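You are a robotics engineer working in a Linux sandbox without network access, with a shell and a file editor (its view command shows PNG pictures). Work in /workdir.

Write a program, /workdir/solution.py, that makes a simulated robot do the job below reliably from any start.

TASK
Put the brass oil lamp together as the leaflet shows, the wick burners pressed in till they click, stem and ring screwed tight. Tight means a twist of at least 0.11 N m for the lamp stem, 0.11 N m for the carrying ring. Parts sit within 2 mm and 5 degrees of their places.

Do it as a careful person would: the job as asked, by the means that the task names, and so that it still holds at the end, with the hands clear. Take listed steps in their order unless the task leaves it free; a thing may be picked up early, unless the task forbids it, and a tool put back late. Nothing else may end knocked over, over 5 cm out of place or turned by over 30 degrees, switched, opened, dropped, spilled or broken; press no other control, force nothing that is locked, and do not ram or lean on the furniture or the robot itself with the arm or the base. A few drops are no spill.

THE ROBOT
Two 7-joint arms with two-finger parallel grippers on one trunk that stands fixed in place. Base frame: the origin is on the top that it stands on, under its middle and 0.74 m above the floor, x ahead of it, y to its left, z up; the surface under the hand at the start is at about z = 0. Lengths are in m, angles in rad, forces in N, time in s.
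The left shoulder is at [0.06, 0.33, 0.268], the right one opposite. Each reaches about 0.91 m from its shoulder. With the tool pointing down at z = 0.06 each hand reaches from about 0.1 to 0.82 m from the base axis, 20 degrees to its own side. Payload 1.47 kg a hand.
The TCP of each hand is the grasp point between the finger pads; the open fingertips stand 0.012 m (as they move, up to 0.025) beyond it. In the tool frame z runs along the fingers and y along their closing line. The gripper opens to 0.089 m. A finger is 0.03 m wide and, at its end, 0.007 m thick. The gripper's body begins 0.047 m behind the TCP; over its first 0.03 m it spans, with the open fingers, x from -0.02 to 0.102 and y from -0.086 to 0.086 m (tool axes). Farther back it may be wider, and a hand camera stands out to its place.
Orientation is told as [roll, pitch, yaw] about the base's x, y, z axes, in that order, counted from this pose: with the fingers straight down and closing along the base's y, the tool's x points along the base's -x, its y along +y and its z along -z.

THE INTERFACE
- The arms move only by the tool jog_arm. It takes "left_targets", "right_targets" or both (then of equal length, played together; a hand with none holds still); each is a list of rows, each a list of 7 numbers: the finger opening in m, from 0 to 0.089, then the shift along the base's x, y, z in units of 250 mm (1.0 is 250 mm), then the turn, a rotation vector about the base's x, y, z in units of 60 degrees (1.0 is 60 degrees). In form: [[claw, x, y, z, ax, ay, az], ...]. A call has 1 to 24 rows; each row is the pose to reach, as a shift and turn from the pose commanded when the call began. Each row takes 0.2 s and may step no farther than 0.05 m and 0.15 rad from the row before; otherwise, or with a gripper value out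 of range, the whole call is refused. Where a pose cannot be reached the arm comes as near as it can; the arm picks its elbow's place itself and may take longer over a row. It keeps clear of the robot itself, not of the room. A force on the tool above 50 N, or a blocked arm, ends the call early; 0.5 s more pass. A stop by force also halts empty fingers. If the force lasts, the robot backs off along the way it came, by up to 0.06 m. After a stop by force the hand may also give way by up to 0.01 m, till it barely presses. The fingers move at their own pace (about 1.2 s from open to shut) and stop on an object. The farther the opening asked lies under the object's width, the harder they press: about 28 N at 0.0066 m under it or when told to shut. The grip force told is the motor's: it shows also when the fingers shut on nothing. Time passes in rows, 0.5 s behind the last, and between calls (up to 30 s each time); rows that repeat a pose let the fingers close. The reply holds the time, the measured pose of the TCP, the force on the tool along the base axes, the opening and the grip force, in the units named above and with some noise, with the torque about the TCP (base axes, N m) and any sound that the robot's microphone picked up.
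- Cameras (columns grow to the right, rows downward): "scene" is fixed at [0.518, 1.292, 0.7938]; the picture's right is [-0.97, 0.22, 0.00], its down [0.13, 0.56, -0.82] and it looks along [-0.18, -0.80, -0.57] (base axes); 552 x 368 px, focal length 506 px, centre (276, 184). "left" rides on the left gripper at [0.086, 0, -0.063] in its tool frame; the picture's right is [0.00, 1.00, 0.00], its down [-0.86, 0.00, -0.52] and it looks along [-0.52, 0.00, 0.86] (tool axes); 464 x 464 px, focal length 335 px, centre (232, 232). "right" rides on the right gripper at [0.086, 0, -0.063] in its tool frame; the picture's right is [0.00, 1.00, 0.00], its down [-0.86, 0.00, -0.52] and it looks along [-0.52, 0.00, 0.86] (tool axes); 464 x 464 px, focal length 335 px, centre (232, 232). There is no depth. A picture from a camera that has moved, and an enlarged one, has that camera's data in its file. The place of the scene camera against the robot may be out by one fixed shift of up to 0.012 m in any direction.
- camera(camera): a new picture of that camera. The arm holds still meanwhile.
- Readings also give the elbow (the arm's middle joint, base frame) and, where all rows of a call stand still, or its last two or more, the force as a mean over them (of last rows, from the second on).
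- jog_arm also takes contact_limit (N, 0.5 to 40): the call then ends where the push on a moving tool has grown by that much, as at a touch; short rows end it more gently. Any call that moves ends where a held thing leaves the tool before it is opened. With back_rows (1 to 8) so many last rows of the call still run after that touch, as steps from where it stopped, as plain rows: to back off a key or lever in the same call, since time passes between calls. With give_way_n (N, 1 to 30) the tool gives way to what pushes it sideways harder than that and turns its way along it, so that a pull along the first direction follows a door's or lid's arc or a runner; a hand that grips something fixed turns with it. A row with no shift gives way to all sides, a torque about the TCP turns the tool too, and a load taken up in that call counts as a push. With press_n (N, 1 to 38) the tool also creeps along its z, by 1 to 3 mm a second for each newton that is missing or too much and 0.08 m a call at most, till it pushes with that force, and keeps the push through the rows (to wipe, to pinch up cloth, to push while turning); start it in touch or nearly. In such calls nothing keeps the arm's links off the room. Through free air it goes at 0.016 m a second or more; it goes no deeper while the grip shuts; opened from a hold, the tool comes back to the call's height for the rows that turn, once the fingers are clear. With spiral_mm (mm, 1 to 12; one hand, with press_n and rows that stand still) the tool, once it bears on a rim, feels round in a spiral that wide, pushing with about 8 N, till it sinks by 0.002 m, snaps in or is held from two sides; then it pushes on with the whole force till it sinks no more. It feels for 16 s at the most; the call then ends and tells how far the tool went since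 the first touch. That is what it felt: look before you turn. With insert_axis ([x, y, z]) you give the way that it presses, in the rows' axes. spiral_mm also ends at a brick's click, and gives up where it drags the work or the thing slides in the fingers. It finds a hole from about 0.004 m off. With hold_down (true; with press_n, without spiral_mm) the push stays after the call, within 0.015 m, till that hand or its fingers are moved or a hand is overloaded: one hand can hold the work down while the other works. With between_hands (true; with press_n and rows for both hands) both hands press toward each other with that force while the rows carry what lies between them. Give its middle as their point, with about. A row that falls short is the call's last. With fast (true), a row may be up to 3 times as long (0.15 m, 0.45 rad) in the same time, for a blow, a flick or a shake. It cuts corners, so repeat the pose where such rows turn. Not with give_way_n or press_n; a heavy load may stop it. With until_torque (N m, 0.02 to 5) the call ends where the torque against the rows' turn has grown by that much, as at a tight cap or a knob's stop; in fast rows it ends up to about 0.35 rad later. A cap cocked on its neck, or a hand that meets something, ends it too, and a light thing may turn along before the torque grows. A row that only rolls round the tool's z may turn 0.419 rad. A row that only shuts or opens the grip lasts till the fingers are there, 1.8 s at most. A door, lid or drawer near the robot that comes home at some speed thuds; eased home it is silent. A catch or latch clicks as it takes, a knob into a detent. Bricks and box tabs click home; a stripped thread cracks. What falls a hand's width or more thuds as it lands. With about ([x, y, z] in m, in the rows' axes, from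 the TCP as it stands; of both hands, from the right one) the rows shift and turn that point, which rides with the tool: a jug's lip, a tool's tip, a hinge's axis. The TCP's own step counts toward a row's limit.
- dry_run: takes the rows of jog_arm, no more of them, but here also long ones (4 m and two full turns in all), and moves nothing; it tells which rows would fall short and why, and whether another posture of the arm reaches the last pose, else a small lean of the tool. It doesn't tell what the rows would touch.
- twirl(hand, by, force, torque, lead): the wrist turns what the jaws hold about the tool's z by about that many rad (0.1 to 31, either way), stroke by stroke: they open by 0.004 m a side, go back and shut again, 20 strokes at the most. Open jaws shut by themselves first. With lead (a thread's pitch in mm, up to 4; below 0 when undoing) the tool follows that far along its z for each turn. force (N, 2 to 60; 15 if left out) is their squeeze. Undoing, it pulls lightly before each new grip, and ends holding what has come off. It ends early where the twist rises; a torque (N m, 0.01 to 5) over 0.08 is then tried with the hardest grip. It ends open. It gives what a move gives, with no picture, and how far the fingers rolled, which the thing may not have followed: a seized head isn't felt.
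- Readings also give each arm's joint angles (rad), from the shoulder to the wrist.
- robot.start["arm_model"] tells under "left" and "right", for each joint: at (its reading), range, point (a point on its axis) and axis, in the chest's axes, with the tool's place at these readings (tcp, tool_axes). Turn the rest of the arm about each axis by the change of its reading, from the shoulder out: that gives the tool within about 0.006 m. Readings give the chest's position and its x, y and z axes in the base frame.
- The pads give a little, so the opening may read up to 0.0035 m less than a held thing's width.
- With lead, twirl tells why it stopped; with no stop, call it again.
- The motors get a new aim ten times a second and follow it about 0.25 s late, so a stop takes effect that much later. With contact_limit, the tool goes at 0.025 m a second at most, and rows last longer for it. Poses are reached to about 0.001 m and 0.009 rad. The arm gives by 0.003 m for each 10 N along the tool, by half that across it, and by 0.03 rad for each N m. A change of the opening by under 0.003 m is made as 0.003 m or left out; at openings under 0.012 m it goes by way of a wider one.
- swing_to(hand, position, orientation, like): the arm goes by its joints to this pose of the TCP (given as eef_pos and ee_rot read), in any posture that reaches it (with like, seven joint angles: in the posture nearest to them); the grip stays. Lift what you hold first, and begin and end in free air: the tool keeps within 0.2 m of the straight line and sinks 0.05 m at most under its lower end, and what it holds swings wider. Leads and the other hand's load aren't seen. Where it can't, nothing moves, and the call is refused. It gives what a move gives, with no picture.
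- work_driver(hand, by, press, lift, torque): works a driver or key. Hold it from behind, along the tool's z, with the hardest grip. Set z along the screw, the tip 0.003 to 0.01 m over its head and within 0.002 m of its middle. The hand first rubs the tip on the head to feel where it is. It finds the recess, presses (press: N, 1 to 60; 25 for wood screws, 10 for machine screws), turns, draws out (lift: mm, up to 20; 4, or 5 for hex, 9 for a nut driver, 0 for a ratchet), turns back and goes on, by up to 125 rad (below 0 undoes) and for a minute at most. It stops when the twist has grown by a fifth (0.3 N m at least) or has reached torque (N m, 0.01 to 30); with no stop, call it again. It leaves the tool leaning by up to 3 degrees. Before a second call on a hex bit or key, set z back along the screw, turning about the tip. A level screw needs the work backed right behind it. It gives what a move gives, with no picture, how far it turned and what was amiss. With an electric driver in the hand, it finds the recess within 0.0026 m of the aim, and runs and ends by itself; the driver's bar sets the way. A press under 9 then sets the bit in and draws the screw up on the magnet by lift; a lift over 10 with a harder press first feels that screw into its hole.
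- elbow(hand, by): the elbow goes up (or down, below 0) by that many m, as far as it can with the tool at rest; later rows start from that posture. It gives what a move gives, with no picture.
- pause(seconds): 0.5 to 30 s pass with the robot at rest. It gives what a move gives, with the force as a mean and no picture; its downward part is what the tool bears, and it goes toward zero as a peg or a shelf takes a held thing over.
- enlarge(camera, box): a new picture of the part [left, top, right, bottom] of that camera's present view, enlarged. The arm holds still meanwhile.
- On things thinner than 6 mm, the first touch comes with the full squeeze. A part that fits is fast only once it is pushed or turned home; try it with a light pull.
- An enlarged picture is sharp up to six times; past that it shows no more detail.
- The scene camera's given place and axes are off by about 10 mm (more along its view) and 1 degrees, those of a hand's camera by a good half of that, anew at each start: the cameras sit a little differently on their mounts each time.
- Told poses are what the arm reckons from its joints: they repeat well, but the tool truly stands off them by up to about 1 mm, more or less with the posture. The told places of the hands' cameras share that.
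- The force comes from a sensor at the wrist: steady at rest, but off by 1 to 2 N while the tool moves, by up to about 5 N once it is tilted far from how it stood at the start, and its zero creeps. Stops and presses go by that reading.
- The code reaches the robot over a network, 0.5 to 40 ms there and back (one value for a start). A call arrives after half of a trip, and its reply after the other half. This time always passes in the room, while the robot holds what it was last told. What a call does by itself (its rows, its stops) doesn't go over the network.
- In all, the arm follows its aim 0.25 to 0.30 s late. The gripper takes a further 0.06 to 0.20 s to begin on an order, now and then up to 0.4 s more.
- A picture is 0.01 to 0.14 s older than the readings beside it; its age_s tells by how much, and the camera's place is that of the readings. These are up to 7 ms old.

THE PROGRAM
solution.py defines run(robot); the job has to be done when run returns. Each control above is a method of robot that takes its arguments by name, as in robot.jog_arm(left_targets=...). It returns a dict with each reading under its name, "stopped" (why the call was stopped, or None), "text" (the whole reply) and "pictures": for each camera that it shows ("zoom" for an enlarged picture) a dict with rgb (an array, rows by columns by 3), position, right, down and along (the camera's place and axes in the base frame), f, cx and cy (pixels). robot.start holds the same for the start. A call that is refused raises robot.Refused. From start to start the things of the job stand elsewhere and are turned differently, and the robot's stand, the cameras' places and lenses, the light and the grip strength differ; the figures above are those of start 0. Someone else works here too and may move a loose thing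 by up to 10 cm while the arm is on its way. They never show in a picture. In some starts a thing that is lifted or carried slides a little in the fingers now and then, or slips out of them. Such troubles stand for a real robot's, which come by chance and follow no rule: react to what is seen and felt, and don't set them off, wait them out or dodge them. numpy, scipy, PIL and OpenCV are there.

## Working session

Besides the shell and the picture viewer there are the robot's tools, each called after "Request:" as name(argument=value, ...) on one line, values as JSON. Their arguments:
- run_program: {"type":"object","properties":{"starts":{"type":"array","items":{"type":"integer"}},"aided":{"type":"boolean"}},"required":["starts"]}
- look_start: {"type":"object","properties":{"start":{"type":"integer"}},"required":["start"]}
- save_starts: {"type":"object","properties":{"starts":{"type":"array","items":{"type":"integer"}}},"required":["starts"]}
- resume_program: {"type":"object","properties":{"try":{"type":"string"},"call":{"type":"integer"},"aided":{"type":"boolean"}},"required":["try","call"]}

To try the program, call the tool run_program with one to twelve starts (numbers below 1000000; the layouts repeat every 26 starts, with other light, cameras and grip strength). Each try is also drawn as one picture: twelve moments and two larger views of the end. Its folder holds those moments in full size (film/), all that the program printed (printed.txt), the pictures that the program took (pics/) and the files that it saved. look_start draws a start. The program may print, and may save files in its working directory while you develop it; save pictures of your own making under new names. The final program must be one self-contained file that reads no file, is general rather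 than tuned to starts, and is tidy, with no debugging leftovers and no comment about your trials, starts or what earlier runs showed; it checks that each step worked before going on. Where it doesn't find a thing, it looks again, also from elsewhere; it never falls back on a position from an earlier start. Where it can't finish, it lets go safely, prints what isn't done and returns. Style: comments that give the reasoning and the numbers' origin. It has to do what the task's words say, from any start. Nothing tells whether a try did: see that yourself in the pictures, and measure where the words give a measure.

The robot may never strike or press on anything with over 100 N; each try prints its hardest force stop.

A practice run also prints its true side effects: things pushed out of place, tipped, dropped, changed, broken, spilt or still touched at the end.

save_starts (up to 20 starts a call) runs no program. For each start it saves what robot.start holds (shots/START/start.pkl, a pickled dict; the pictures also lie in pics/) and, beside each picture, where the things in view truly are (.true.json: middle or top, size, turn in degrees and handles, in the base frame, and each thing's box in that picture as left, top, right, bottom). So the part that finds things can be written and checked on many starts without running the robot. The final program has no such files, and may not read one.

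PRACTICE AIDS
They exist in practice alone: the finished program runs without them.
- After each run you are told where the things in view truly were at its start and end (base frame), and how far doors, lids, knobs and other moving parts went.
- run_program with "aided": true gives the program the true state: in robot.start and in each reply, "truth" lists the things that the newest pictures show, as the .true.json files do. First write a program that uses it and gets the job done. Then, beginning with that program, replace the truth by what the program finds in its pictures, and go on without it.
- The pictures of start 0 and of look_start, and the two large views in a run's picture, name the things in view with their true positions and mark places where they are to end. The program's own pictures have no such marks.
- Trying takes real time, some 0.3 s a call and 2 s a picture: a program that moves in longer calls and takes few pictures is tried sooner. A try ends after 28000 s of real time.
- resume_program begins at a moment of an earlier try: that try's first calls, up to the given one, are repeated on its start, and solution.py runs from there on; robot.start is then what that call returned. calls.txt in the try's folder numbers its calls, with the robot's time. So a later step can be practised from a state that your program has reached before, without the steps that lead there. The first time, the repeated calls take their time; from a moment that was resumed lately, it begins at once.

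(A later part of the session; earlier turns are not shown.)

```bash
cd /workdir && cat src/90_job.py | head -300
```

```text
# ---------------------------------------------------------------- the job

# Heights over the table, from stacking the models: where each part's lower end belongs,
# the top of the foot's stud, and the stem's shoulder and threaded tip.
SEATS = {"stem": 0.040, "bead": 0.086, "font": 0.118, "lid": 0.162, "shield": 0.192, "ring": 0.234}
STUD, SHOULDER, TIP = 0.052, 0.234, 0.246
STANDOFF = 0.018        # a part is measured this far above what it goes on
PITCH = {"stem": 1.25 * MM, "ring": 1.0 * MM}       # M8 and M6
TIGHT = {"stem": 0.21, "ring": 0.28}                # N m: well over the 0.11 asked, as a reading may be 0.05 off
LAST_TURN = 48 * DEG    # the twist builds up over 30 degrees, and the pads may slip by 15 before they bite
HARDEST_PRESS = 42      # N: push fits take up to 35, and the arm stops itself at 50
ATTEMPTS = 10


def rolled(q):
    """The posture with the wrist turned every way."""
    return [np.r_[q[:6], a] for a in np.arange(-3, 3, 0.5)]


def lying(shape, up, spot):
    """The part on that spot with that side up, turned every way."""
    poses = [shifted(T, spot) for T in resting_poses(shape, [up])]
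    spins = YAWS if lean(poses[0]) < DEG else YAWS[::24 // (shape.fold or 2)]
    return [G for T in poses[::2 if len(poses) > 8 else 8] for G in spun(T, spins)]


def flute_grips(stem):
    """Slanted grips all round the stem's fluted part; the pads' lower corner stays 5 mm above the foot."""
    return [frame(R, stem[:3, 3] + 0.02 * EZ - R @ (0.004, 0, 0.014)) for R in (tool_axes(yaw, -39 * DEG) for yaw in YAWS)]


def plate_grips(shield):
    """Grips all along the upper rim of the shield's plate, reaching 10 mm over it."""
    return [shield @ frame(R, (0, 0.03, 0.025) - (0.037 + 0.008 * abs(R[0, 2])) * R[:, 2])
            for R in (tool_axes(yaw, pitch) for yaw, pitch in grid((0, 180), range(-75, 90, 15)) * DEG)]


def upright_tools(part, height, opening, yaws=YAWS):
    """Upright tools on the part's axis, with the fingertips at that height of the part."""
    return [frame(tool_axes(heading(part[:3, 0]) + yaw), part[:3, 3] + (height + fingertip(opening)) * EZ) for yaw in yaws]


class Job:
    def __init__(self, robot):
        readings = dict(robot.start)
        self.world = World([np.add(readings["arm_model"][hand]["point"][0], readings["chest position"]) * (1, 1, 0)
                            for hand in HANDS])
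        self.arms = left, right = [Arm(robot, hand, readings, self.world) for hand in HANDS]
        left.other, right.other = right, left
        self.scout = Scout(self.world, self.arms)
        self.built = self.scout.built
        self.taken_from = None         # where the part in the hand lay

    # -- where parts go

    def on_axis(self, height):
        return np.r_[self.world.poses["foot"][:2, 3], height]

    def round_axis(self, angle):
        """A turn about the stem, in four stages."""
        return [turned(np.eye(4), a * EZ, self.on_axis(0)) for a in np.linspace(0, angle, 5)[1:]]

    def turn_round_axis(self, arm, angle, **options):
        about = (self.on_axis(0) - arm.pose[:3, 3]) * (1, 1, 0)
        arm.jog(turn=angle * EZ, turn_step=1.5 * DEG, about=about.tolist(), **options)

    def mouths(self, name):
        """The piece of the lamp that takes the part, and the points where the two can first meet."""
        if KIT[name] is not BURNER:
            return ("foot", [self.on_axis(STUD)]) if name == "stem" else ("stem", [self.on_axis(TIP)])
        taken = [self.world.poses[n][:3, 3] for n in self.built if KIT[n] is BURNER]
        return "font", [cup for cup in apply(self.world.poses["font"], CUPS) if all(norm(cup - t) > 0.03 for t in taken)]

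    def depth(self, name):
        """How far the part goes beyond that point."""
        return SHANK if KIT[name] is BURNER else (STUD if name == "stem" else TIP) - SEATS[name]

    def goals(self, name):
        """The leaflet shows the shield's plate midway between two spouts; other parts may face any way."""
        yaws = heading(self.world.poses["font"][:3, 0]) + YAWS[::8] if name == "shield" else YAWS
        return [frame(rot(EZ * yaw), mouth - self.depth(name) * EZ) for mouth in self.mouths(name)[1] for yaw in yaws]

    # -- taking parts up

    def stagings(self, name, pose):
        """For each of a few free spots of the table, the part lying there turned every way: much as it
        does at this pose, or in a handier way."""
        shape = KIT[name]
        return (lying(shape, up, spot) for spot in free_spots(self.world, name) for up in shape.rests[:shape.rest_of(pose) + 1])

    def plan_taking(self, name):
        """The best plan that takes the part to the lamp, or to a better place on the table if the two
        moves are much easier than the one.  Gives the plan, and whether it leads to the lamp."""
        shape, pose, grips = KIT[name], self.world.poses[name], Grips(self.arms, self.world, name)
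        to_lamp = self.goals(name), self.depth(name) + 2 * STANDOFF
        direct = grips.plan(pose, *to_lamp)
        best = (direct.cost - 1.5 if direct else np.inf, direct)
        for poses in self.stagings(name, pose):
            while poses and best[0] > 3.5:
                plan = grips.plan(pose, poses, HOVER)
                if not plan or plan.cost > best[0]:
                    break
                onward = grips.plan(squared_up(shape, plan.goal), *to_lamp)
                if onward:
                    best = min(best, (max(plan.cost, onward.cost), plan), key=lambda b: b[0])
                poses = [T for T in poses if norm((T - plan.goal)[:3, 2]) > 0.8]       # try another heading
        if not best[1]:
            best = min([best, *self.plans_turning_over(grips, pose)], key=lambda b: b[0])
        rough = best[0] > 5.5 and self.plan_pinching(name)
        if rough and rough.cost + 1.5 < best[0]:
            return rough, False
        return best[1], best[1] is direct

    def plans_turning_over(self, grips, pose):
        """(cost, plan) for a part that fell on its head: ways to the handiest rest that a hand can bring it to.
        It may be set down on an edge, and rocks the last of the way by itself."""
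        shape, plans = grips.shape, []
        for rest in shape.rests[:shape.rest_of(pose)]:
            for spot, tilt in itertools.product(free_spots(self.world, grips.name), (0, 20 * DEG, 40 * DEG)):
                up = rot(tilt * unit(least_turn(rest, pose[2, :3]))) @ rest
                plan = grips.plan(pose, lying(shape, up, spot), HOVER)
                plans += [(plan.cost + tilt, plan)] if plan else []
            if any(cost < 5.5 for cost, _ in plans):
                break
        return plans

    def plan_pinching(self, name):
        """For a part in a tight corner: any pinch that takes it to a free spot, just as it lies."""
        grips, pose = Grips(self.arms, self.world, name, rough=True), self.world.poses[name]
        plans = [grips.plan(pose, lying(KIT[name], pose[2, :3], spot), HOVER) for spot in free_spots(self.world, name)]
        return min(filter(None, plans), key=lambda plan: plan.cost, default=None)

    def fetch(self, name):
        """Takes the part in a grip that suits the lamp, if need be by way of a better place on the table."""
        self.empty_hands()
        for _ in range(4):
            self.scout.locate(name)
            plan, direct = self.plan_taking(name)
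            if plan and direct:
                return self.pick(name, plan)
            if plan:
                self.put_down(self.pick(name, plan), [plan.goal])
            elif not self.move_neighbour(name):
                break
        raise Trouble(f"there is no way to take the {KIT[name].name}")

    def move_neighbour(self, name):
        """Makes room by taking away the nearest loose part; tells whether there was one to take."""
        away = {n: gap(T, self.world.poses[name])[0] for n, T in self.world.poses.items() if n not in self.built + [name]}
        other = min(away, key=away.get, default=None)
        if away.get(other, np.inf) > 0.12:
            return False
        self.scout.locate(other)
        plan = self.plan_aside(other)
        if plan:
            self.put_down(self.pick(other, plan), [plan.goal])
        return bool(plan)

    def plan_aside(self, name):
        grips, pose = Grips(self.arms, self.world, name), self.world.poses[name]
        return next(filter(None, (grips.plan(pose, poses, HOVER) for poses in self.stagings(name, pose))), None)

    def clear_of_lamp(self, name):
        """Moves the part away if it would be hard to get at once the font overhangs it."""
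        world = self.world
        self.empty_hands()
        if name not in world.poses or norm((world.poses[name] - world.poses["foot"])[:2, 3]) > 0.19:
            return
        lamp = [apply(frame(rot(EZ * yaw), self.on_axis(SEATS[part] + lift)), KIT[part].sparse)
                for part, lift in (("stem", 0), ("font", 0), ("font", 0.022)) for yaw in YAWS[:8:2]]
        furniture, world.furniture = world.furniture, np.vstack([world.furniture] + lamp)
        later = self.plan_aside(name)
        world.furniture = furniture
        if not later or later.cost > 3:
            self.scout.locate(name)
            now = self.plan_aside(name)
            if now and (not later or now.cost < later.cost - 0.7):
                self.put_down(self.pick(name, now), [now.goal])

    def pick(self, name, plan):
        arm, hold, shape, pose = plan.arm, plan.hold, KIT[name], self.world.poses[name]
        arm.grip(hold.width + PLAY)
        arm.travel(plan.postures)
        tool, low, high = way_out(self.world, pose @ inv(plan.grip))
        aside, up = (low - tool)[:3, 3], (high - low)[:3, 3] / HOVER
        arm.move(shifted(low, 0.8 * HOVER * up))
        # A last look, as the part may have been moved while the arm was on its way.
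        picture = snap(arm, apply(pose, shape.sparse))
        stiffness = freedom((20, 20, 0.05), (0.02, 0.02, 0.02 if lean(pose) < 45 * DEG and not shape.fold else 20))
        fit = refine([Fit(shape.pieces, pose, stiffness, self.world.pieces([name]))], [picture], anchor=picture)
        if fit.support and (fit.quality < 0.55 or gap(fit.pose, pose)[0] > 5 * MM):
            raise Trouble(f"the {shape.name} is no longer where it was")
        tool = fit.pose @ inv(plan.grip)
        arm.move(shifted(tool, aside + 0.035 * up), contact_limit=6)
        arm.check_way(shifted(tool, aside), tool)
        free = arm.force()
        blocked = arm.lower(tool[2, 3] + 6 * MM, 4, up=up) > 2 * MM
        if aside.any() and not blocked:
            for shift in (aside, 0):
                arm.move(shifted(tool, shift + 2 * MM * up), step=4 * MM, contact_limit=4)
        if blocked or arm.lower(tool[2, 3], 4, 1.5 * MM, up) > 3 * MM:
            raise Trouble(f"the fingers met something on their way to the {shape.name}")
        if arm.force()[2] - free[2] > 1:
            arm.jog(1.2 * MM * EZ)
        arm.grip(hold.least - 10 * MM)
        if not hold.least - 4 * MM < arm.width < hold.width + 2 * MM:
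            raise Trouble(f"the fingers closed to {arm.width / MM:.0f} mm on the {shape.name}")
        grip = shifted(plan.grip, (tool[:3, 3] - arm.pose[:3, 3]) @ tool[:3, :3] * (1, 0, 1))
        arm.load = Load(name, grip, np.clip(arm.width + MM, hold.least, hold.width))
        self.taken_from = self.world.poses.pop(name)
        if aside.any():
            arm.jog(aside + 2 * MM * EZ, contact_limit=6)
        arm.jog(0.02 * up, contact_limit=15)
        arm.withdraw()
        self.check_load(arm)
        return arm

    def check_load(self, arm):
        if not arm.holding:
            raise Trouble(f"the {KIT[arm.load.name].name} slipped out of the fingers")

    def carry(self, arm, goals, rise):
        """Brings the load above the goal that the arm can lower it to best, and gives that goal."""
        _, grip, width = arm.load
        _, i, postures = best_way([arm], self.world, [goal @ inv(grip) for goal in goals], rise, width + LET_GO, (), width)
        arm.travel(postures)
        self.check_load(arm)
        return goals[i]

    def let_go(self, arm):
        name, grip, width = arm.load
        self.world.poses[name], arm.load = arm.pose @ grip, None
        arm.grip(width + LET_GO)
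        arm.withdraw()

    def put_down(self, arm, goals):
        height = (self.carry(arm, goals, HOVER) @ inv(arm.load.grip))[2, 3]
        if arm.lower(height + 6 * MM, 4) < 2 * MM:
            arm.lower(height - 1.5 * MM, 2.5, 1.2 * MM)
        self.let_go(arm)

    # -- bringing parts to the lamp

    def line_up(self, name):
        """Ends with the part upright in a hand, a little over the point where it meets the lamp.
        Gives the arm, and the tool's pose in which the two meet."""
        arm = next((a for a in self.arms if a.load and a.load.name == name), None) or self.fetch(name)
        depth, goal = self.depth(name), None
        for _ in range(4):
            if goal is None:
                goal = self.carry(arm, self.goals(name), depth + 2 * STANDOFF)
            arm.move(shifted(goal @ inv(arm.load.grip), (depth + STANDOFF) * EZ), contact_limit=6)
            part = self.measure_load(arm)
            mouth = min(self.mouths(name)[1], key=lambda m: norm(m - part[:3, 3]))
            goal = frame(rot(least_turn(part[:3, 2], EZ)) @ part[:3, :3], mouth - depth * EZ)
            if name == "shield":
                goal = min(self.goals(name), key=lambda g: gap(g, part)[1])
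            tool = goal @ inv(arm.load.grip)
            off, askew = norm((part - goal)[:2, 3]), gap(part, goal)[1]
            if off > 0.02 or askew > 8 * DEG or not way_is_free(self.world, way_up(tool, depth), hand_boxes(arm.width)):
                goal = None
            elif off < 6 * MM and askew < 3 * DEG:
                arm.make_room(arm.postures_along(way_up(tool, depth)[::-1]))
                arm.move(shifted(tool, (depth + STANDOFF / 2) * EZ), contact_limit=4)
                arm.check_way(tool)
                return arm, shifted(tool, depth * EZ)
        raise Trouble(f"the {KIT[name].name} could not be lined up")

    def measure_load(self, arm):
        """A part in the fingers can shift along the pads and pivot between them, but hardly otherwise."""
        name, tool = arm.load.name, arm.pose
        part, closing = tool @ arm.load.grip, tool[:3, 1]
        guesses = [shifted(turned(part, closing * angle * DEG, apply(tool, 0.018 * EZ)), -sunk * MM * EZ)
                   for angle in (0, -12, 12, -25, 25, -40, 40) for sunk in (0, 7)]
        across = unit(np.cross(closing, part[:3, 2]))
        stiffness = freedom(8, (5 if name == "font" else 0.3, 15, 5), np.c_[across, closing, np.cross(across, closing)])
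        target, mouths = self.mouths(name)
        part = self.scout.measure(arm, name, guesses, stiffness, target, min(mouths, key=lambda m: norm(m - part[:3, 3])))
        arm.load = arm.load._replace(grip=inv(tool) @ part)
        return part

    def inspect(self, name, arm=None):
        """Measures a part that was let go on the lamp; gives how far it stands above its seat."""
        pose = self.world.poses[name]
        target, mouths = self.mouths(name)
        mouth = min(mouths, key=lambda m: norm(m - pose[:3, 3]))
        point = mouth if target != "stem" else self.on_axis(min(pose[2, 3] + KIT[name].height + 0.02, TIP))
        if "lid" in self.built:        # too little is left to see of the stem
            target, point = "lid", self.on_axis(SEATS["shield"])
        guesses = spun(pose, YAWS[:24 // KIT[name].fold] if KIT[name].fold else [0])
        pose = self.world.poses[name] = self.scout.measure(arm, name, guesses, ANYHOW, target, point)
        mouth = min(self.mouths(name)[1], key=lambda m: norm(m - pose[:3, 3]))
        if norm((pose[:3, 3] - mouth)[:2]) > 2 * MM or lean(pose) > 8 * DEG:
            raise Misplaced(f"the {KIT[name].name} is not on its place")
        if name != "font":
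            self.world.poses[name] = frame(rot(EZ * heading(pose[:3, 0])), np.r_[mouth[:2], pose[2, 3]])
        return pose[2, 3] - SEATS.get(name, mouth[2] - SHANK)

    def is_down(self, name):
```

```bash
cd /workdir && cat src/90_job.py | tail -n +301
```

```text
        """A height from pictures may be 1.5 mm off, while a part that hangs on an edge or on the start of
        its thread stands at least 4 mm too high.  Before that is believed, it is seen from elsewhere."""
        for _ in range(3):
            with suppress(Misplaced):
                if self.inspect(name) < 2 * MM:
                    return True
            for arm in self.arms:
                arm.shun()
        return False

    def enter(self, name, least, most):
        """Lowers the part into or over its mate, by between least and most.  Where it bears on an edge
        instead, it is lifted off and tried again all round, within the arm's error.
        Gives the arm, and the tool's height at which the two met."""
        arm, meeting = self.line_up(name)
        height, first = 2 * MM, arm.dice.uniform(0, np.pi / 2)
        for aside in [0, 0] + [0.8 * MM * level(first + yaw) for yaw in YAWS[::6]]:
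            arm.zero_in(shifted(meeting, aside + height * EZ))
            left = arm.lower(meeting[2, 3] - most, 3, MM)
            self.check_load(arm)
            if left < most - least:
                return arm, meeting[2, 3]
            height = left - most + 2.5 * MM
        raise Trouble(f"the {KIT[name].name} did not go in")

    def is_started(self, name):
        """Whether an earlier attempt left the part on the lamp, or it fell into place."""
        pose = self.world.poses.get(name)
        if pose is None or min(norm((pose[:3, 3] - mouth)[:2]) for mouth in self.mouths(name)[1]) > 5 * MM:
            return False
        with suppress(Misplaced):
            self.inspect(name)
            return True
        return False

    def reach_for(self, name, tools, opening, shut_to=None, stroke=()):
        """Brings an empty hand down to a part on the lamp; tools gives the poses to choose from,
        for the part's pose.  Gives the arm."""
        arm, i, postures = best_way(self.arms, self.world, tools(self.world.poses[name]), 0.05,
                                    opening, [name], shut_to, stroke)
        arm.grip(opening)
        arm.travel(postures)
        arm.at_work = True
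        self.inspect(name, arm)
        tool = min(tools(self.world.poses[name]), key=lambda T: gap(T, arm.pose)[1])
        arm.make_room(postures)
        arm.zero_in(shifted(tool, 0.025 * EZ))
        arm.check_way(tool)
        if arm.lower(tool[2, 3], 4, 3 * MM) > 2 * MM:
            raise Trouble(f"the fingers met something on their way to the {KIT[name].name}")
        return arm

    # -- the steps

    def thread_on(self, name):
        """Bead, font, lid and shield are guided down the stem till they rest on what is below."""
        if self.is_started(name) and self.is_down(name):
            return
        arm, meeting = self.enter(name, TIP - SHOULDER + 4 * MM, TIP - SHOULDER + 6 * MM)
        seated = meeting - self.depth(name)
        if arm.lower(seated + 4 * MM, 8) > 2 * MM:
            raise Trouble(f"the {KIT[name].name} jammed on the stem")
        arm.lower(seated - 2 * MM, 2.5, 0.8 * MM)
        self.let_go(arm)
        if not self.is_down(name):
            raise Trouble(f"the {KIT[name].name} does not sit right")

    def set_shield(self, name):
        if len(self.scout.free_arms) == 2:
            self.inspect("font")       # for the way its spouts point
        self.thread_on(name)
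        self.aim_shield()

    def shield_error(self):
        """The turn that would bring its plate midway between two spouts, by the last measurements."""
        return wrap(heading(self.world.poses["font"][:3, 0]) - heading(self.world.poses["shield"][:3, 0]), 120 * DEG)

    def aim_shield(self):
        """Turns it on the stem, by its plate, if two measurements agree that it is off."""
        if abs(self.shield_error()) > 2.5 * DEG:
            self.inspect("font")
            self.inspect("shield")
        if abs(self.shield_error()) > 2.5 * DEG:
            stroke = self.round_axis(self.shield_error())
            arm = self.reach_for("shield", plate_grips, 0.014, 0.003, stroke)
            arm.grip(0)
            self.turn_round_axis(arm, self.shield_error(), contact_limit=4)
            self.world.poses["shield"] = self.round_axis(self.shield_error())[-1] @ self.world.poses["shield"]
            arm.grip(0.014)
            arm.withdraw()
            self.inspect("shield")
        if abs(self.shield_error()) > 3.5 * DEG:
            raise Trouble("the light shield faces the wrong way")

    def press_in(self, name):
        """A burner drops into its cup but for the last millimetre.  Then the shut fingertips push on its top
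        till it clicks.  The arm sags sideways as the push grows, so each step also yields that way."""
        if not self.is_started(name):
            self.let_go(self.enter(name, SHANK - 4 * MM, SHANK)[0])
        arm = self.reach_for(name, lambda burner: upright_tools(burner, BURNER.height + 4 * MM, 0), 0)
        free, clicks = arm.force(), arm.clicks
        arm.lower(arm.pose[2, 3] - 8 * MM, 2, 0.8 * MM)
        touch, push, way = arm.pose, np.zeros(3), np.zeros(3)
        while arm.clicks == clicks and push[2] < HARDEST_PRESS and gap(arm.pose, touch)[0] < 6 * MM and norm(way) < 0.05:
            step = 0.2 * MM * push * (1, 1, 0) - 1.5 * MM * EZ        # some 2 N more
            arm.jog(step, rest=2)
            push, way = arm.reading("mean force") - free, way + step
        arm.jog(-way, step=3 * MM)
        arm.jog(0.02 * EZ)
        arm.grip(0.02)
        arm.withdraw()
        # One that stays silent under the hardest push, and stands flush, had clicked before.
        if not ((arm.clicks > clicks or push[2] >= HARDEST_PRESS) and self.is_down(name)):
            raise Trouble("the wick burner has not clicked home")

    def run_down(self, name, height, speed):
        """Sets the stem or ring on its thread, takes it from above with the fingertips at that height,
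        and turns it by half turns till it stiffens.  Gives the arm, its open fingers round the part."""
        if not self.is_started(name):
            self.let_go(self.enter(name, 4.5 * MM, 10 * MM)[0])
        yaws = YAWS[::12] if name == "ring" else YAWS
        arm = self.reach_for(name, lambda part: upright_tools(part, height, 0.008, yaws), 0.03, 0.008)
        arm.make_room(rolled(arm.q))
        clockwise = -np.sign(arm.kin.jacobian(arm.kin.links(arm.q))[0, 5, 6])
        for _ in range(12):            # either thread is four turns long
            stroke = np.pi / 2 - clockwise * arm.q[6]
            if stroke > 0:
                arm.grip(0)
                if abs(arm.width - 0.008) > 3 * MM:
                    raise Trouble(f"the fingers closed to {arm.width / MM:.0f} mm on the {KIT[name].name}")
                if arm.jog(-PITCH[name] * stroke / (2 * np.pi) * EZ, -stroke * EZ, turn_step=speed, until_torque=0.08)["stopped"]:
                    break
            held = arm.reading("ft_force")
            arm.grip(0.056 if name == "ring" else 0.02)       # wide enough to pass round the ring's loop
            # A hand half a millimetre off the axis ends its stroke pulled toward it with some 3 N, and follows.
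            arm.jog(0.15 * MM * (held - arm.reading("ft_force")) * (1, 1, 0), np.pi * EZ, turn_step=0.4)
        arm.grip(0.02)
        return arm

    def tighten(self, arm, name):
        """Grips and turns in small steps till the twist stands at TIGHT.  The hand presses down with
        some 5 N meanwhile, so that the foot does not turn on the table.  Tells whether it got there."""
        axis = self.on_axis(0)
        free = arm.twist(axis)
        arm.grip(0)
        arm.jog(-2 * MM * EZ)
        turned_by, twist = 0, 0
        while turned_by < LAST_TURN and twist < TIGHT[name]:
            step = (3 if twist < 0.12 else 1.5) * DEG
            self.turn_round_axis(arm, -step)
            turned_by, twist = turned_by + step, arm.twist(axis) - free
        arm.grip(arm.width + PLAY)
        arm.withdraw()
        return twist >= TIGHT[name]

    def screw_in_stem(self, name):
        """The pads slip on the thin rod at 0.1 N m, so the last twist is given on the fluted part.
        If no hand gets there, it is left to the ring, whose twist goes through the stem's thread too."""
        self.run_down(name, 0.168, 0.3).withdraw()
        if not self.is_down(name):
            raise Trouble("the lamp stem is not screwed down")
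        for _ in range(3):
            with suppress(NoWay):
                if self.tighten(self.reach_for(name, flute_grips, 0.04, 0.025, self.round_axis(-LAST_TURN)), name):
                    return
                raise Trouble("the lamp stem is not tight")
            self.free_hands()

    def screw_on_ring(self, name):
        if not self.tighten(self.run_down(name, 0.042, 0.1), name):
            raise Trouble("the carrying ring is not tight")
        if not self.is_down(name):
            raise Trouble("the carrying ring is not screwed down")

    def check_shield(self, name):
        """The stem may have taken it or the font along while the ring was tightened."""
        self.inspect("font")
        self.inspect(name)
        self.aim_shield()

    # -- the whole job

    def set_aside(self, arm):
        """Puts the load on a free spot of the table, else back where it lay."""
        for goals in [*self.stagings(arm.load.name, self.taken_from), [self.taken_from]]:
            with suppress(NoWay):
                return self.put_down(arm, goals)

    def free_hands(self):
        """After trouble: notes a lost part, lets go of anything that is not carried, and backs off."""
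        for arm in self.arms:
            if arm.load and not arm.holding:
                (name, grip, _), arm.load = arm.load, None
                self.scout.last_seen[name] = place = apply(arm.pose, grip[:3, 3])
                seat = min(self.goals(name), key=lambda goal: gap(goal, arm.pose @ grip))
                if norm((seat[:3, 3] - place)[:2]) < 0.02:
                    self.world.poses[name] = seat
            if not arm.load and arm.reading("finger_force") > 5:
                arm.grip(arm.width + PLAY)
            arm.shun()
            arm.withdraw()

    def empty_hands(self):
        for arm in self.arms:
            if arm.load:
                self.set_aside(arm)

    def persist(self, name, step, attempts=ATTEMPTS):
        """Tries a step till it works.  After every third failure, the table is looked over afresh."""
        trouble = None
        for arm in self.arms:
            arm.aim, arm.shunned = None, []
        for attempt in range(attempts):
            try:
                if trouble:
                    self.free_hands()
                    if isinstance(trouble, LampLost) or attempt % 3 == 0:
                        self.scout.locate_lamp()
                    if attempt % 3 == 0:
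                        self.start_afresh(name)
                return step(name)
            except (Trouble, ValueError) as error:       # a fit to pictures that show nothing may have no solution
                trouble = error
                print(f"{name}: {trouble}")
        raise trouble

    def start_afresh(self, name):
        for other in KIT:
            if other != name and other not in self.built:
                with suppress(Trouble):
                    self.scout.locate(other)
        self.empty_hands()

    def steps(self):
        return [("stem", self.screw_in_stem), ("bead", self.thread_on), ("font", self.thread_on),
                ("burner 1", self.press_in), ("burner 2", self.press_in), ("burner 3", self.press_in),
                ("lid", self.thread_on), ("shield", self.set_shield), ("ring", self.screw_on_ring)]

    def mount(self, name, step):
        self.persist(name, step)
        self.built.append(name)
        if name in SEATS:              # known better from the parts' sizes than from pictures
            self.world.poses[name][2, 3] = SEATS[name]

    def assemble(self):
        self.scout.survey()
        for name in [n for n in self.world.poses if n not in ("foot", "stem")]:
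            try:
                self.persist(name, self.clear_of_lamp, 3)
            except Trouble:
                self.free_hands()
                self.empty_hands()
        for name, step in self.steps():
            self.mount(name, step)
        self.persist("shield", self.check_shield, 3)

    def stand_clear(self):
        self.free_hands()
        self.empty_hands()
        for arm in self.arms:
            if arm.parkings:
                with suppress(NoWay):
                    arm.go(arm.parkings[0][0])


def run(robot):
    job = Job(robot)
    try:
        job.assemble()
        print("The lamp is assembled.")
    except (Trouble, ValueError) as trouble:
        print(f"Stopped, because {trouble}.  Not mounted: {', '.join(n for n in KIT if n not in job.built) or 'nothing'}.")
    with suppress(Trouble):
        job.stand_clear()
```

```bash
cd /workdir && grep -n "body(\|parkings\|clearance(" src/*.py dev/fake.py dev/log.py | grep -v "^src/50" ; cat src/75_looking.py; cat dev/log.py; cat all.sh
```

```text
src/60_picture.py:30:        for ball in np.vstack([POST] + [a.body()[:len(ARM_BALLS)] for a in (arm, arm.other)]):
src/75_looking.py:81:            if arm.clearance(posture, planning=True)[0] > 0.02:
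src/75_looking.py:82:                balls = np.vstack([fixed, arm.body(posture)[:len(ARM_BALLS)], arm.other.body()[:len(ARM_BALLS)]])
src/75_looking.py:84:                ranked += [(cost + 0.5 * (arm.clearance(posture)[0] < 0.02), arm, posture)] * int(np.isfinite(cost))
src/85_scout.py:64:            arm.choose_parkings()
src/90_job.py:561:            if arm.parkings:
src/90_job.py:563:                    arm.go(arm.parkings[0][0])
dev/fake.py:97:    for a in job.arms: a.choose_parkings()
dev/log.py:50:                  robot_balls=np.vstack([POST,arm.body()[:len(ARM_BALLS)],arm.other.body()]),truth=arm.readings.get('truth'))
dev/log.py:78:    _pk.dump(dict(world=w,scout={k:v for k,v in job.scout.__dict__.items() if k not in('world','arms')},job={k:v for k,v in job.__dict__.items() if k not in('world','arms','scout','built')},arms=[{k:(tuple(v) if k=='load' and v else v) for k,v in a.__dict__.items() if k in('asked','at_work','load','parkings','mount','white','camera','f','size')} for a in job.arms],start={k:v for k,v in _START[0].items()},n=_N[0],readings={k:v for k,v in job.arms[0].readings.items() if k!='pictures'}),open(f'state_{_N[0]}.pkl','wb'))
dev/log.py:103:    for a in job.arms: a.choose_parkings()
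# ---------------------------------------------------------------- taking pictures

CAMERA_AT = np.array([0.086, 0, -0.063])       # in the tool frame
CAMERA_SLANT = np.arctan2(0.52, 0.86)


def snap(arm, points=None, margin=0.012):
    """A picture with the hand's camera, enlarged to the given points if there are any."""
    if points is not None:
        points = (thinned(points, 0.006)[:, None] + margin * np.vstack([np.eye(3), -np.eye(3)])).reshape(-1, 3)
        local = apply(inv(arm.pose @ arm.camera @ frame(rot(arm.mount[3:]), arm.mount[:3])), points)
        uv = np.clip(arm.size / 2 + arm.f * local[:, :2] / np.maximum(local[:, 2:], 0.02), 0, arm.size)
        half = np.clip(0.5 * np.ptp(uv, axis=0).max() + 6, arm.size / 11, arm.size / 2)
        centre = np.clip((uv.min(0) + uv.max(0)) / 2, half, arm.size - half)
        box = np.r_[centre - half, centre + half].round().clip(0, arm.size)
        data = arm.call("enlarge", camera=arm.hand, box=box.tolist())["pictures"]["zoom"]
    else:
        data = arm.call("camera", camera=arm.hand)["pictures"][arm.hand]
    picture = Picture(data, arm)
    hide_leaflet(picture, arm.world)
    return picture


def viewing_pose(point, yaw, slant, distance):
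    """The tool pose that shows the point a little above the picture's middle, clear of the fingers;
    slant is the angle of the line of sight from straight down."""
    R = tool_axes(yaw, CAMERA_SLANT - slant - 8 * DEG)
    eye = point - distance * (np.sin(slant) * level(yaw) - np.cos(slant) * EZ)
    return frame(R, eye - R @ CAMERA_AT)


def visible_share(eye, points, balls, tool=None, boxes=()):
    """How many of the points neither the balls nor a gripper hide from the eye."""
    rays, centres = points - eye, balls[:, :3] - eye
    close = norm(np.cross(centres, unit(rays.mean(0)))) < norm(rays - rays.mean(0)).max() + balls[:, 3]
    centres, radii = centres[close], balls[close, 3:]
    abreast = centres @ unit(rays).T
    along = np.clip(abreast, 0, norm(rays))
    seen = ((centres ** 2).sum(1)[:, None] - 2 * along * abreast + along ** 2 > radii ** 2).all(0)
    for box in boxes:
        seen &= box_entry(box, (eye - tool[:3, 3]) @ tool[:3, :3], rays @ tool[:3, :3]) > 1
    return seen.mean()


def parallax(earlier, ray):
    """What a line of sight adds to an earlier one.  After a side view of upright things, only going
    round them helps."""
    return norm(np.cross(earlier, ray) * (earlier[2] ** 2, earlier[2] ** 2, 1))


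def viewing_postures(arms, subjects, distances, slants, earlier):
    """(cost, arm, posture) for seeing all the clouds of points, from another side than the earlier
    pictures did."""
    points = np.vstack(subjects)
    middle = (points.min(0) + points.max(0)) / 2
    things = arms[0].world.tree().data
    things = things[(norm(things - middle) < 0.4) & (things[:, 2] > points[:, 2].min())]
    things = things[cKDTree(points).query(things, distance_upper_bound=0.02)[0] > 0.008]
    fixed = np.vstack([POST, np.c_[things, np.full(len(things), 0.005)]])
    subjects = [s[::len(s) // 30 + 1] for s in subjects]

    def sight_cost(T, balls, *gripper):
        eye = apply(T, CAMERA_AT)
        seen = min(visible_share(eye, s, balls, *gripper) for s in subjects)
        apart = min([parallax(unit(p.camera[:3, 3] - middle), unit(eye - middle)) for p in earlier] + [0.8])
        return 5 * (1 - seen) + 6 * (0.8 - apart) + 6 * (apart < 0.15) + 5 * norm(eye - middle) if seen > 0.25 else np.inf

    poses = [viewing_pose(middle, yaw * DEG, slant * DEG, d) for yaw, slant, d in grid(range(0, 360, 20), slants, distances)]
    hopes = np.array([sight_cost(T, fixed) for T in poses])      # what a view costs at the least
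    order = np.argsort(hopes)[:np.isfinite(hopes).sum()]
    options = [(arm.distaste(arm.q), arm, arm.q) for arm in arms if in_view(arm, points, slants)]
    ranked = []
    for batch in np.array_split(order, len(order) // 30 + 1):
        if not len(batch) or sum(r[0] < hopes[batch[0]] + 1.5 for r in ranked) >= 3:
            break
        for arm in arms:
            costs, q = arm.best_postures([[poses[i]] for i in batch], arm.width)
            options += [(cost + 0.6 + 0.15 * norm(p - arm.q), arm, p) for cost, p in zip(costs, q[:, 0]) if np.isfinite(cost)]
        while options:
            cost, arm, posture = options.pop()
            if arm.clearance(posture, planning=True)[0] > 0.02:
                balls = np.vstack([fixed, arm.body(posture)[:len(ARM_BALLS)], arm.other.body()[:len(ARM_BALLS)]])
                cost += sight_cost(arm.kin.tool_pose(posture)[0], balls, arm.other.pose, hand_boxes(arm.other.width))
                ranked += [(cost + 0.5 * (arm.clearance(posture)[0] < 0.02), arm, posture)] * int(np.isfinite(cost))
    return sorted(ranked, key=lambda r: r[0])


def in_view(arm, points, slants):
    """Whether the points are in the picture as it is, above the fingers, and seen from a fitting height."""
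    view = arm.pose @ arm.camera
    x, y, depth = apply(inv(view), points).T
    slant = np.arccos(unit(view[:3, 3] - points.mean(0))[2]) / DEG
    return ((np.abs(x) < 0.55 * depth) & (np.abs(y + 0.23 * depth) < 0.33 * depth)).all() \
        and min(slants) - 12 < slant < max(slants) + 12


def look(arms, subjects, slants, earlier=(), margin=0.012):
    """One of the arms goes to where it sees the subjects best, and takes a picture of them.  Where no
    near place is any good, a far one does, since the picture can be enlarged."""
    points = np.vstack(subjects)
    near = 0.17 + 0.55 * min(np.ptp(points, axis=0).max() + 2 * margin, 0.3)
    wider = np.linspace(max(min(slants) - 20, 0), min(max(slants) + 15, 88), 6)
    failed = []
    for more, angles, worst in (((0, 0.1), slants, 7), ((0, 0.1, 0.2, 0.32, 0.45), wider, np.inf)):
        for cost, arm, posture in viewing_postures(arms, subjects, near + np.array(more), angles, earlier):
            if cost < worst and len(failed) < 6 and all(norm((posture - q) * JOINT_WEIGHTS) > 0.7 for q in failed):
                with suppress(NoWay):
                    arm.travel([posture])
                    return snap(arm, points, margin)
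                failed.append(posture)
                arm.shun()
    raise NoWay("there is no place to look from")

# ---- dev logging
import time as _t
np.set_printoptions(precision=4,suppress=True,linewidth=200)
_LOG=open('log.txt','w');_N=[0];_T0=_t.time()
def dbg(*a):
    print(*a,file=_LOG,flush=True)
_print=print
def print(*a,**k):
    _print(*a,**k)
    if 'file' not in k: _print('>>',*a,file=_LOG,flush=True)
_call=Arm.call;SW=[]
_STD=('mean force','clock','eef_pos','ee_rot','ft_force','moment','grip_width','finger_force','joint angles','elbow','chest ','joints allow')
def _lcall(self,control,**a):
    _N[0]+=1
    s={k:(v if not k.endswith('targets') else f"{len(v)}x w{v[-1][0]:.3f} {np.round(np.array(v[-1][1:4])*250,1)} {np.round(np.array(v[-1][4:])*60,1)}") for k,v in a.items() if k not in('like','position','orientation','hand','box','camera')}
    q0=self.q;c0=self.readings['clock']
    try:
        r=_call(self,control,**a)
        if control in('swing_to','jog_arm','elbow'): SW.append(dict(n=_N[0],control=control,hand=self.hand,q0=q0,like=np.array(a.get('like',0)),q1=self.q,oq=self.other.q,w=self.width,dt=self.readings['clock']-c0,stopped=r['stopped']))
    except Exception as e:
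        SW.append(dict(n=_N[0],control=control,hand=self.hand,q0=q0,like=np.array(a.get('like',0)),q1=None,oq=self.other.q,w=self.width,why=str(e)))
        dbg(_N[0],self.hand[0],control,'REFUSED',e,np.array(a.get('like',0)),self.q);_N[0]-=1;raise
    ex=[l for l in r['text'].split('\n') if not any(k in l.split(':')[0] for k in _STD)]
    ex=[l.replace('the force on the tool changed by as much as was asked','CONTACT').replace('; the commanded pose is now the measured one','') for l in ex]
    if control in('camera','enlarge'): dbg(f"#{_N[0]} {self.hand[0]} {control}");return r
    dq=f" dq{np.abs(self.q-a['like']).max():.2f}" if 'like' in a else ''
    dbg(f"#{_N[0]} t{self.readings['clock']:.0f}/{_t.time()-_T0:.0f} {self.hand[0]} {control}",*[v if k.endswith('targets') else f"{k}={np.round(v,3)}" for k,v in s.items()],'->',np.round(self.reading('eef_pos')*1000,1),'F',self.reading('ft_force'),'M',self.reading('moment'),f"w{self.width*1000:.1f}/{self.reading('finger_force'):.0f}N{dq}",*ex)
    return r
Arm.call=_lcall
_cwd=Arm.check_way
def _lcwd(s,*by):
    _N[0]+=1
    try: _cwd(s,*by)
    except NoWay: dbg(f'#{_N[0]} dry_run FALLS SHORT',np.round(by[-1][:3,3]*1e3));raise
Arm.check_way=_lcwd
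def truth(robot,name=None):
    out={}
    for c in('scene','left','right'):
        _N[0]+=1
        for t in robot.camera(camera=c).get('truth',[]): out[t['name'],tuple(t['centre'])]=t
    o=[t for t in out.values() if name is None or t['name'] in name]
    dbg('TRUTH',[(t['name'],t['centre'],t['yaw'],t['tilt']) for t in o])
    return o
import pickle as _pk
_pinit=Picture.__init__;RAW=[]
def _lpinit(self,data,arm):
    _pinit(self,data,arm)
    self.raw=dict(rgb=np.array(data['rgb'],np.uint8),f=self.f,centre=self.centre,told=self.told,hand=arm.hand,tool=arm.pose,opening=arm.width,q=arm.q,n=_N[0],opose=arm.other.pose,owidth=arm.other.width,mount=arm.mount,white=arm.white,
                  robot_balls=np.vstack([POST,arm.body()[:len(ARM_BALLS)],arm.other.body()]),truth=arm.readings.get('truth'))
    RAW.append(self.raw)
Picture.__init__=_lpinit
import sys as _sys,traceback as _tb
def _wrap(owner,name,show):
    f=getattr(owner,name) if owner else globals()[name]
    def g(*a,**k):
        t0=_t.process_time();r=f(*a,**k);dbg('  ::',name,show(r,*a),f'[{_t.process_time()-t0:.0f}s]');return r
    if owner: setattr(owner,name,g)
    else: globals()[name]=g
def _ps(T): return f"{np.round(T[:3,3]*1e3,1)} lean{lean(T)/DEG:.1f} yaw{heading(T[:3,0])/DEG:.1f}"
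def _fs(f): return f"q{f.quality:.2f} {np.array(list(f.support.values()))} {_ps(f.pose)}"
def _plan(p,g,T,*a):
    n=g.name
    if not p: return n+' NONE'
    A=T@inv(p.grip);G=p.goal@inv(p.grip);h=p.hold
    return f"{n} c{p.cost:.1f} {p.arm.hand[0]} w{h.width*1e3:.0f}/{h.least*1e3:.0f} pitch {np.arcsin(A[2,0])/DEG:.0f}>{np.arcsin(G[2,0].clip(-1,1))/DEG:.0f} roll {np.arcsin(A[2,1])/DEG:.0f} {np.round(apply(p.grip,h.centre)[::2]*1e3)}"
_wrap(Grips,'plan',_plan)
_wrap(None,'recognise',lambda f,n,*a:n+' '+_fs(f))
FITS=[]
def _fg(f,pc,g,pics,*a):
    sh=[s for s in KIT.values() if s.pieces[0] is pc[0]][0]
    FITS.append(dict(name=sh.name,pose=f.pose,guess=g[0],others=f.others,stiffness=f.stiffness,pics=[p.raw['n'] for p in pics]));return f'F{len(FITS)-1} '+sh.name+' '+_fs(f)+f' moved {np.round(f.moved[:3]*1e3,1)} {np.round(f.moved[3:]/DEG,1)}'
_wrap(None,'first_good',_fg)
_wrap(Scout,'measure',lambda T,s,*a:_ps(T)+' lamp '+_ps(s.world.poses[a[4]]))
_wrap(Job,'inspect',lambda h,*a:f'{h*1e3:.1f} mm high')
def checkpoint(job,label):
    w=dict(job.world.__dict__,_tree=(None,None))
    _pk.dump(dict(world=w,scout={k:v for k,v in job.scout.__dict__.items() if k not in('world','arms')},job={k:v for k,v in job.__dict__.items() if k not in('world','arms','scout','built')},arms=[{k:(tuple(v) if k=='load' and v else v) for k,v in a.__dict__.items() if k in('asked','at_work','load','parkings','mount','white','camera','f','size')} for a in job.arms],start={k:v for k,v in _START[0].items()},n=_N[0],readings={k:v for k,v in job.arms[0].readings.items() if k!='pictures'}),open(f'state_{_N[0]}.pkl','wb'))
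    dbg('CHECKPOINT',label,_N[0])
_START=[None]
def restore(robot,path):
    import types
    s=_pk.load(open('/workdir/runs/'+path,'rb'));_START[0]=s['start']
    job=Job(types.SimpleNamespace(start=s['start']));job.world.__dict__.update(s['world']);job.scout.__dict__.update(s['scout']);job.built=job.scout.built;job.__dict__.update(s['job'])
    for a,d in zip(job.arms,s['arms']):
        a.__dict__.update(d);a.robot=robot;a.load=a.load and Load(*a.load);a.readings.update(robot.start)
    _N[0]=s['n'];return job
def guarded(f):
    def run(robot):
        _START[0]=dict(robot.start)
        try: f(robot)
        except Exception: dbg(_tb.format_exc());_print('FAILED',_tb.format_exc()[-200:])
        finally: _pk.dump((_START[0]['arm_model'],_START[0]['chest position'],SW),open('swings.pkl','wb'));[_pk.dump(RAW[i:i+50],open(f'raw{i//50}.pkl','wb')) for i in range(0,len(RAW),50)];_pk.dump(FITS,open('fits.pkl','wb'))
    return run
def surveyed(robot):
    """A job with the stored survey of this start (0..25)."""
    LAY=_pk.load(open('/workdir/dev/layouts.pkl','rb'))
    s=min(LAY,key=lambda s:sum(norm(np.subtract(LAY[s]['start'][h+'_joint angles'],robot.start[h+'_joint angles'])) for h in HANDS));L=LAY[s]
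    job=Job(robot);w=job.world;w.poses,w.leaflet,w.boards,w.top,w.wall=L['poses'],L['leaflet'],L['boards'],L['top'],L['wall']
    B=w.boards[0][1];w.wall=(B[:3,0],apply(B,BOARDS_TO_WALL*EX)@B[:3,0])
    f=L['furniture'];w.furniture=np.vstack([w.stand_points,f[cKDTree(w.stand_points).query(f)[0]>0.006]])
    for a,c in zip(job.arms,L['cams']): a.mount,a.white=c;a.jog((0.38-a.pose[2,3])*EZ,step=.03)
    for a in job.arms: a.choose_parkings()
    dbg('layout',s);return job,s
#!/bin/bash
# all.sh ARGS...: fake runs on two cores
cd /workdir; export OMP_NUM_THREADS=1 OPENBLAS_NUM_THREADS=1
printf '%s\n' "$@" | xargs -P2 -n2 python3 -W ignore dev/fake.py
```

```bash
cd /workdir && cp -r src /tmp/src_bak7 && cat dev/ed.py && cat dev/fake.py
```

```text
def sub(p,*pairs):
    import glob
    p=glob.glob('/workdir/src/'+p+'*')[0] if p.isdigit() else p
    s=open(p).read()
    for a,b in zip(pairs[::2],pairs[1::2]):
        if isinstance(a,tuple):
            i=s.index(a[0]);j=s.index(a[1],i) if a[1] else len(s);s=s[:i]+b+s[j:];continue
        assert s.count(a)==1,(p,a,s.count(a))
        s=s.replace(a,b)
    open(p,'w').write(s)
# kinematic fake robot: planning only. usage: fake.py [-v] LAYOUT[:seed] ...
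import glob,pickle,sys,time,types,traceback
_src=''.join(open(f).read() for f in sorted(glob.glob('/workdir/src/*.py')))
exec(compile(_src,'/tmp/S.py','exec'));open('/tmp/S.py','w').write(_src)
np.set_printoptions(precision=2,suppress=True,linewidth=200)
LAY=pickle.load(open('/workdir/dev/layouts.pkl','rb'));V='-v' in sys.argv
class Robot:
    class Refused(Exception): pass
    def __init__(s,L):
        s.start=dict(L['start']);s.n=0;s.block={h:0 for h in HANDS};s.turns=0;s.swings=0;s.push=0
        s.kin={h:Kinematics(s.start['arm_model'][h],np.array(s.start['chest position'])) for h in HANDS}
        s.q={h:np.array(s.start[h+'_joint angles']) if L['q'] is None else L['q'][i] for i,h in enumerate(HANDS)};s.w={h:OPEN for h in HANDS}
        s.start.update(s.reply())
    def reply(s,**k):
        r=dict(stopped=None,heard=None);s.n+=1
        for h in HANDS:
            T=s.kin[h].tool_pose(s.q[h])[0]
            r.update({h+'_joint angles':s.q[h],h+'_eef_pos':T[:3,3],h+'_ee_rot':Rotation.from_matrix(T[:3,:3]@tool_axes(0)).as_euler('xyz'),h+'_grip_width':s.w[h],h+'_mean force':np.zeros(3),h+'_ft_force':np.zeros(3),h+'_moment':np.zeros(3),h+'_finger_force':0})
        r.update(k);return r
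    def dry_run(s,**a): return dict(text='')
    def pause(s,seconds): return s.reply()
    def swing_to(s,hand,position,orientation,like): s.q[hand]=np.array(like);s.swings+=1;return s.reply()
    def jog_arm(s,**a):
        h='left' if 'left_targets' in a else 'right';k=s.kin[h];T0=k.tool_pose(s.q[h])[0];rows=a[h+'_targets']
        for r in rows[::-1][::3][::-1]:
            G=shifted(turned(T0,np.array(r[4:])*60*DEG,T0[:3,3]+np.array(a.get('about',(0,0,0)))),np.array(r[1:4])*.25)
            if norm(np.array(r[4:]))>0.9 and abs(T0[2,2])>.99 and abs(r[6])>.9:
                q=s.q[h].copy();q[6]+=np.sign(k.jacobian(k.links(q))[0,5,6])*rotvec(G[:3,:3]@k.tool_pose(q)[0,:3,:3].T)[2]
            else: q=s.q[h]
            s.q[h]=np.clip(k.solve(G,q,25)[0][0],k.low,k.high)
        w=rows[-1][0]
        if w<s.w[h]-1e-4: w=max(w,0.008 if w==0 and not s.block[h] else s.block[h])
        elif w>s.w[h]+1e-4 and s.w[h]==s.block[h]: s.block[h]=0
        s.w[h]=w
        if 'until_torque' in a: s.turns+=1;return s.reply(stopped='torque' if s.turns%3==0 else None)
        return s.reply(heard='click' if len(rows)==3 and rows[1]==rows[2] else None)
def note(*a):
    NOTES.append(' '.join(map(str,a)))
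    if V: _print('   ',*a,flush=True)
_print=print
def print(*a): note('!!',*a)
class Pic:
    def __init__(s,arm): s.camera=s.told=arm.pose@arm.camera;s.arm=arm
    def shows(s,c,p): return np.ones(len(p))
def snap(arm,points=None,margin=0): return Pic(arm)
def refine(fits,pictures,*a,**k):
    for f in fits: f.quality,f.spread,f.support=1,0,{p:100 for p in pictures}
    return fits[0]
def recognise(name,guess,pictures,world): return refine([Fit(KIT[name].pieces,guess,None)],pictures)
_pick=Job.pick
def _fpick(self,name,plan):
    A=self.world.poses[name]@inv(plan.grip);G=plan.goal@inv(plan.grip)
    if plan.cost>4.5 or V or plan.goal[2,3]<0.035: note(f"{name}{' STAGE' if plan.goal[2,3]<0.035 else ''} c{plan.cost:.1f} {plan.arm.hand[0]} w{plan.hold.width*1e3:.0f} p{np.arcsin(A[2,0])/DEG:.0f}>{np.arcsin(G[2,0].clip(-1,1))/DEG:.0f} r{np.arcsin(A[2,1])/DEG:.0f}")
    plan.arm.grip(plan.hold.width+PLAY);plan.arm.robot.block[plan.arm.hand]=plan.hold.least-MM;return _pick(self,name,plan)
Job.pick=_fpick
def _twist(self,p): self._tw=getattr(self,'_tw',0)+0.02;return self._tw
Arm.twist=_twist
_vp=viewing_postures;_look=look;BEST=[]
def viewing_postures(*a):
    r=_vp(*a);BEST.extend(x[0] for x in r);return r
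def look(*a,**k):
    BEST.clear();r=_look(*a,**k);LOOKS.append(min(BEST))
    if min(BEST)>7.5: note(f'look{min(BEST):.0f}@{CUR[0]}')
    return r
_mount=Job.persist;CUR=['']
def _fmount(self,name,*a): CUR[0]=name;_mount(self,name,a[0],ATTEMPTS)
Job.persist=_fmount
_inspect=Job.inspect
def _finspect(self,name,*a):
    h=_inspect(self,name,*a);self.world.poses[name]=shifted(self.world.poses[name],-h*EZ);return 0
Job.inspect=_finspect
ATTEMPTS=3
_route=Arm.route;_wp=Arm.waypoint;RS=[0,0,0]
def _fwp(s,*a): RS[0]+=1;return _wp(s,*a)
def _froute(s,*a,**k):
    try: return _route(s,*a,**k)
    except NoWay: RS[1+bool(k)]+=1;raise
Arm.route=_froute;Arm.waypoint=_fwp
def setup(s,seed=0):
    L=LAY[s];job=Job(Robot(L));w=job.world
    w.poses={k:v.copy() for k,v in L['poses'].items()};w.leaflet,w.boards,w.top,w.wall=L['leaflet'],L['boards'],L['top'],L['wall']
    B=w.boards[0][1];w.wall=(B[:3,0],apply(B,BOARDS_TO_WALL*EX)@B[:3,0])
    f=L['furniture'];w.furniture=np.vstack([w.stand_points,f[cKDTree(w.stand_points).query(f)[0]>0.006]])
    for n,T in w.poses.items():
        sh=KIT[n];T=squared_up(sh,T);m=apply(T,sh.middle)
        for rest in sh.rests:
            spins=np.arange(sh.fold)*2*np.pi/sh.fold if sh.fold else [heading(T[2,:3])-heading(rest)]
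            t=min((least_turn(T[:3,:3]@rot(EZ*x)@rest,EZ) for x in spins),key=norm);F=turned(T,t,m);d=apply(F,sh.corners)[:,2].min()-support_height(w,m)
            if norm(t)<(14 if sh is BURNER or sh is BEAD else 6)*DEG and abs(d)<4*MM: T=shifted(F,-d*EZ)
        w.poses[n]=T
    rng=np.random.default_rng(seed*100+s)
    for n in rng.permutation(list(KIT)) if seed else []:
        others=cKDTree(np.vstack([w.furniture]+[apply(T,KIT[k].sparse) for k,T in w.poses.items() if k!=n])[:,:2])
        for _ in range(30*(n!='stem')*(apply(w.poses[n],KIT[n].corners)[:,2].min()<0.002)):
            T=shifted(turned(w.poses[n],EZ*rng.normal(0,.4),w.poses[n][:3,3]),level(rng.random()*7)*rng.uniform(.04,.1));P=apply(T,KIT[n].sparse)
            if others.query(P[:,:2])[0].min()>0.012 and on_plan(w.top,P).min()>0 and (n!='foot' or min(norm(T[:3,3]-b) for b in w.bases+[0*EZ])>0.14): w.poses[n]=T;break
    for a in job.arms: a.choose_parkings()
    job.scout.survey=lambda:None
    return job
NOTES=[];LOOKS=[]
if __name__=='__main__':
  for arg in [a for a in sys.argv[1:] if a[0]!='-']:
    NOTES.clear();RS[:]=0,0,0;LOOKS.clear();t0=time.time();job=setup(*map(int,arg.split(':')))
    try: job.assemble();job.stand_clear();r='ok'
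    except Trouble as e: r='FAIL'
    except Exception: r='CRASH '+traceback.format_exc()[-600:]
    _print(f"{arg} {r} {time.time()-t0:.0f}s sw{job.arms[0].robot.swings} {RS}",'; '.join(dict.fromkeys(NOTES)) if not V else '',flush=True)
```

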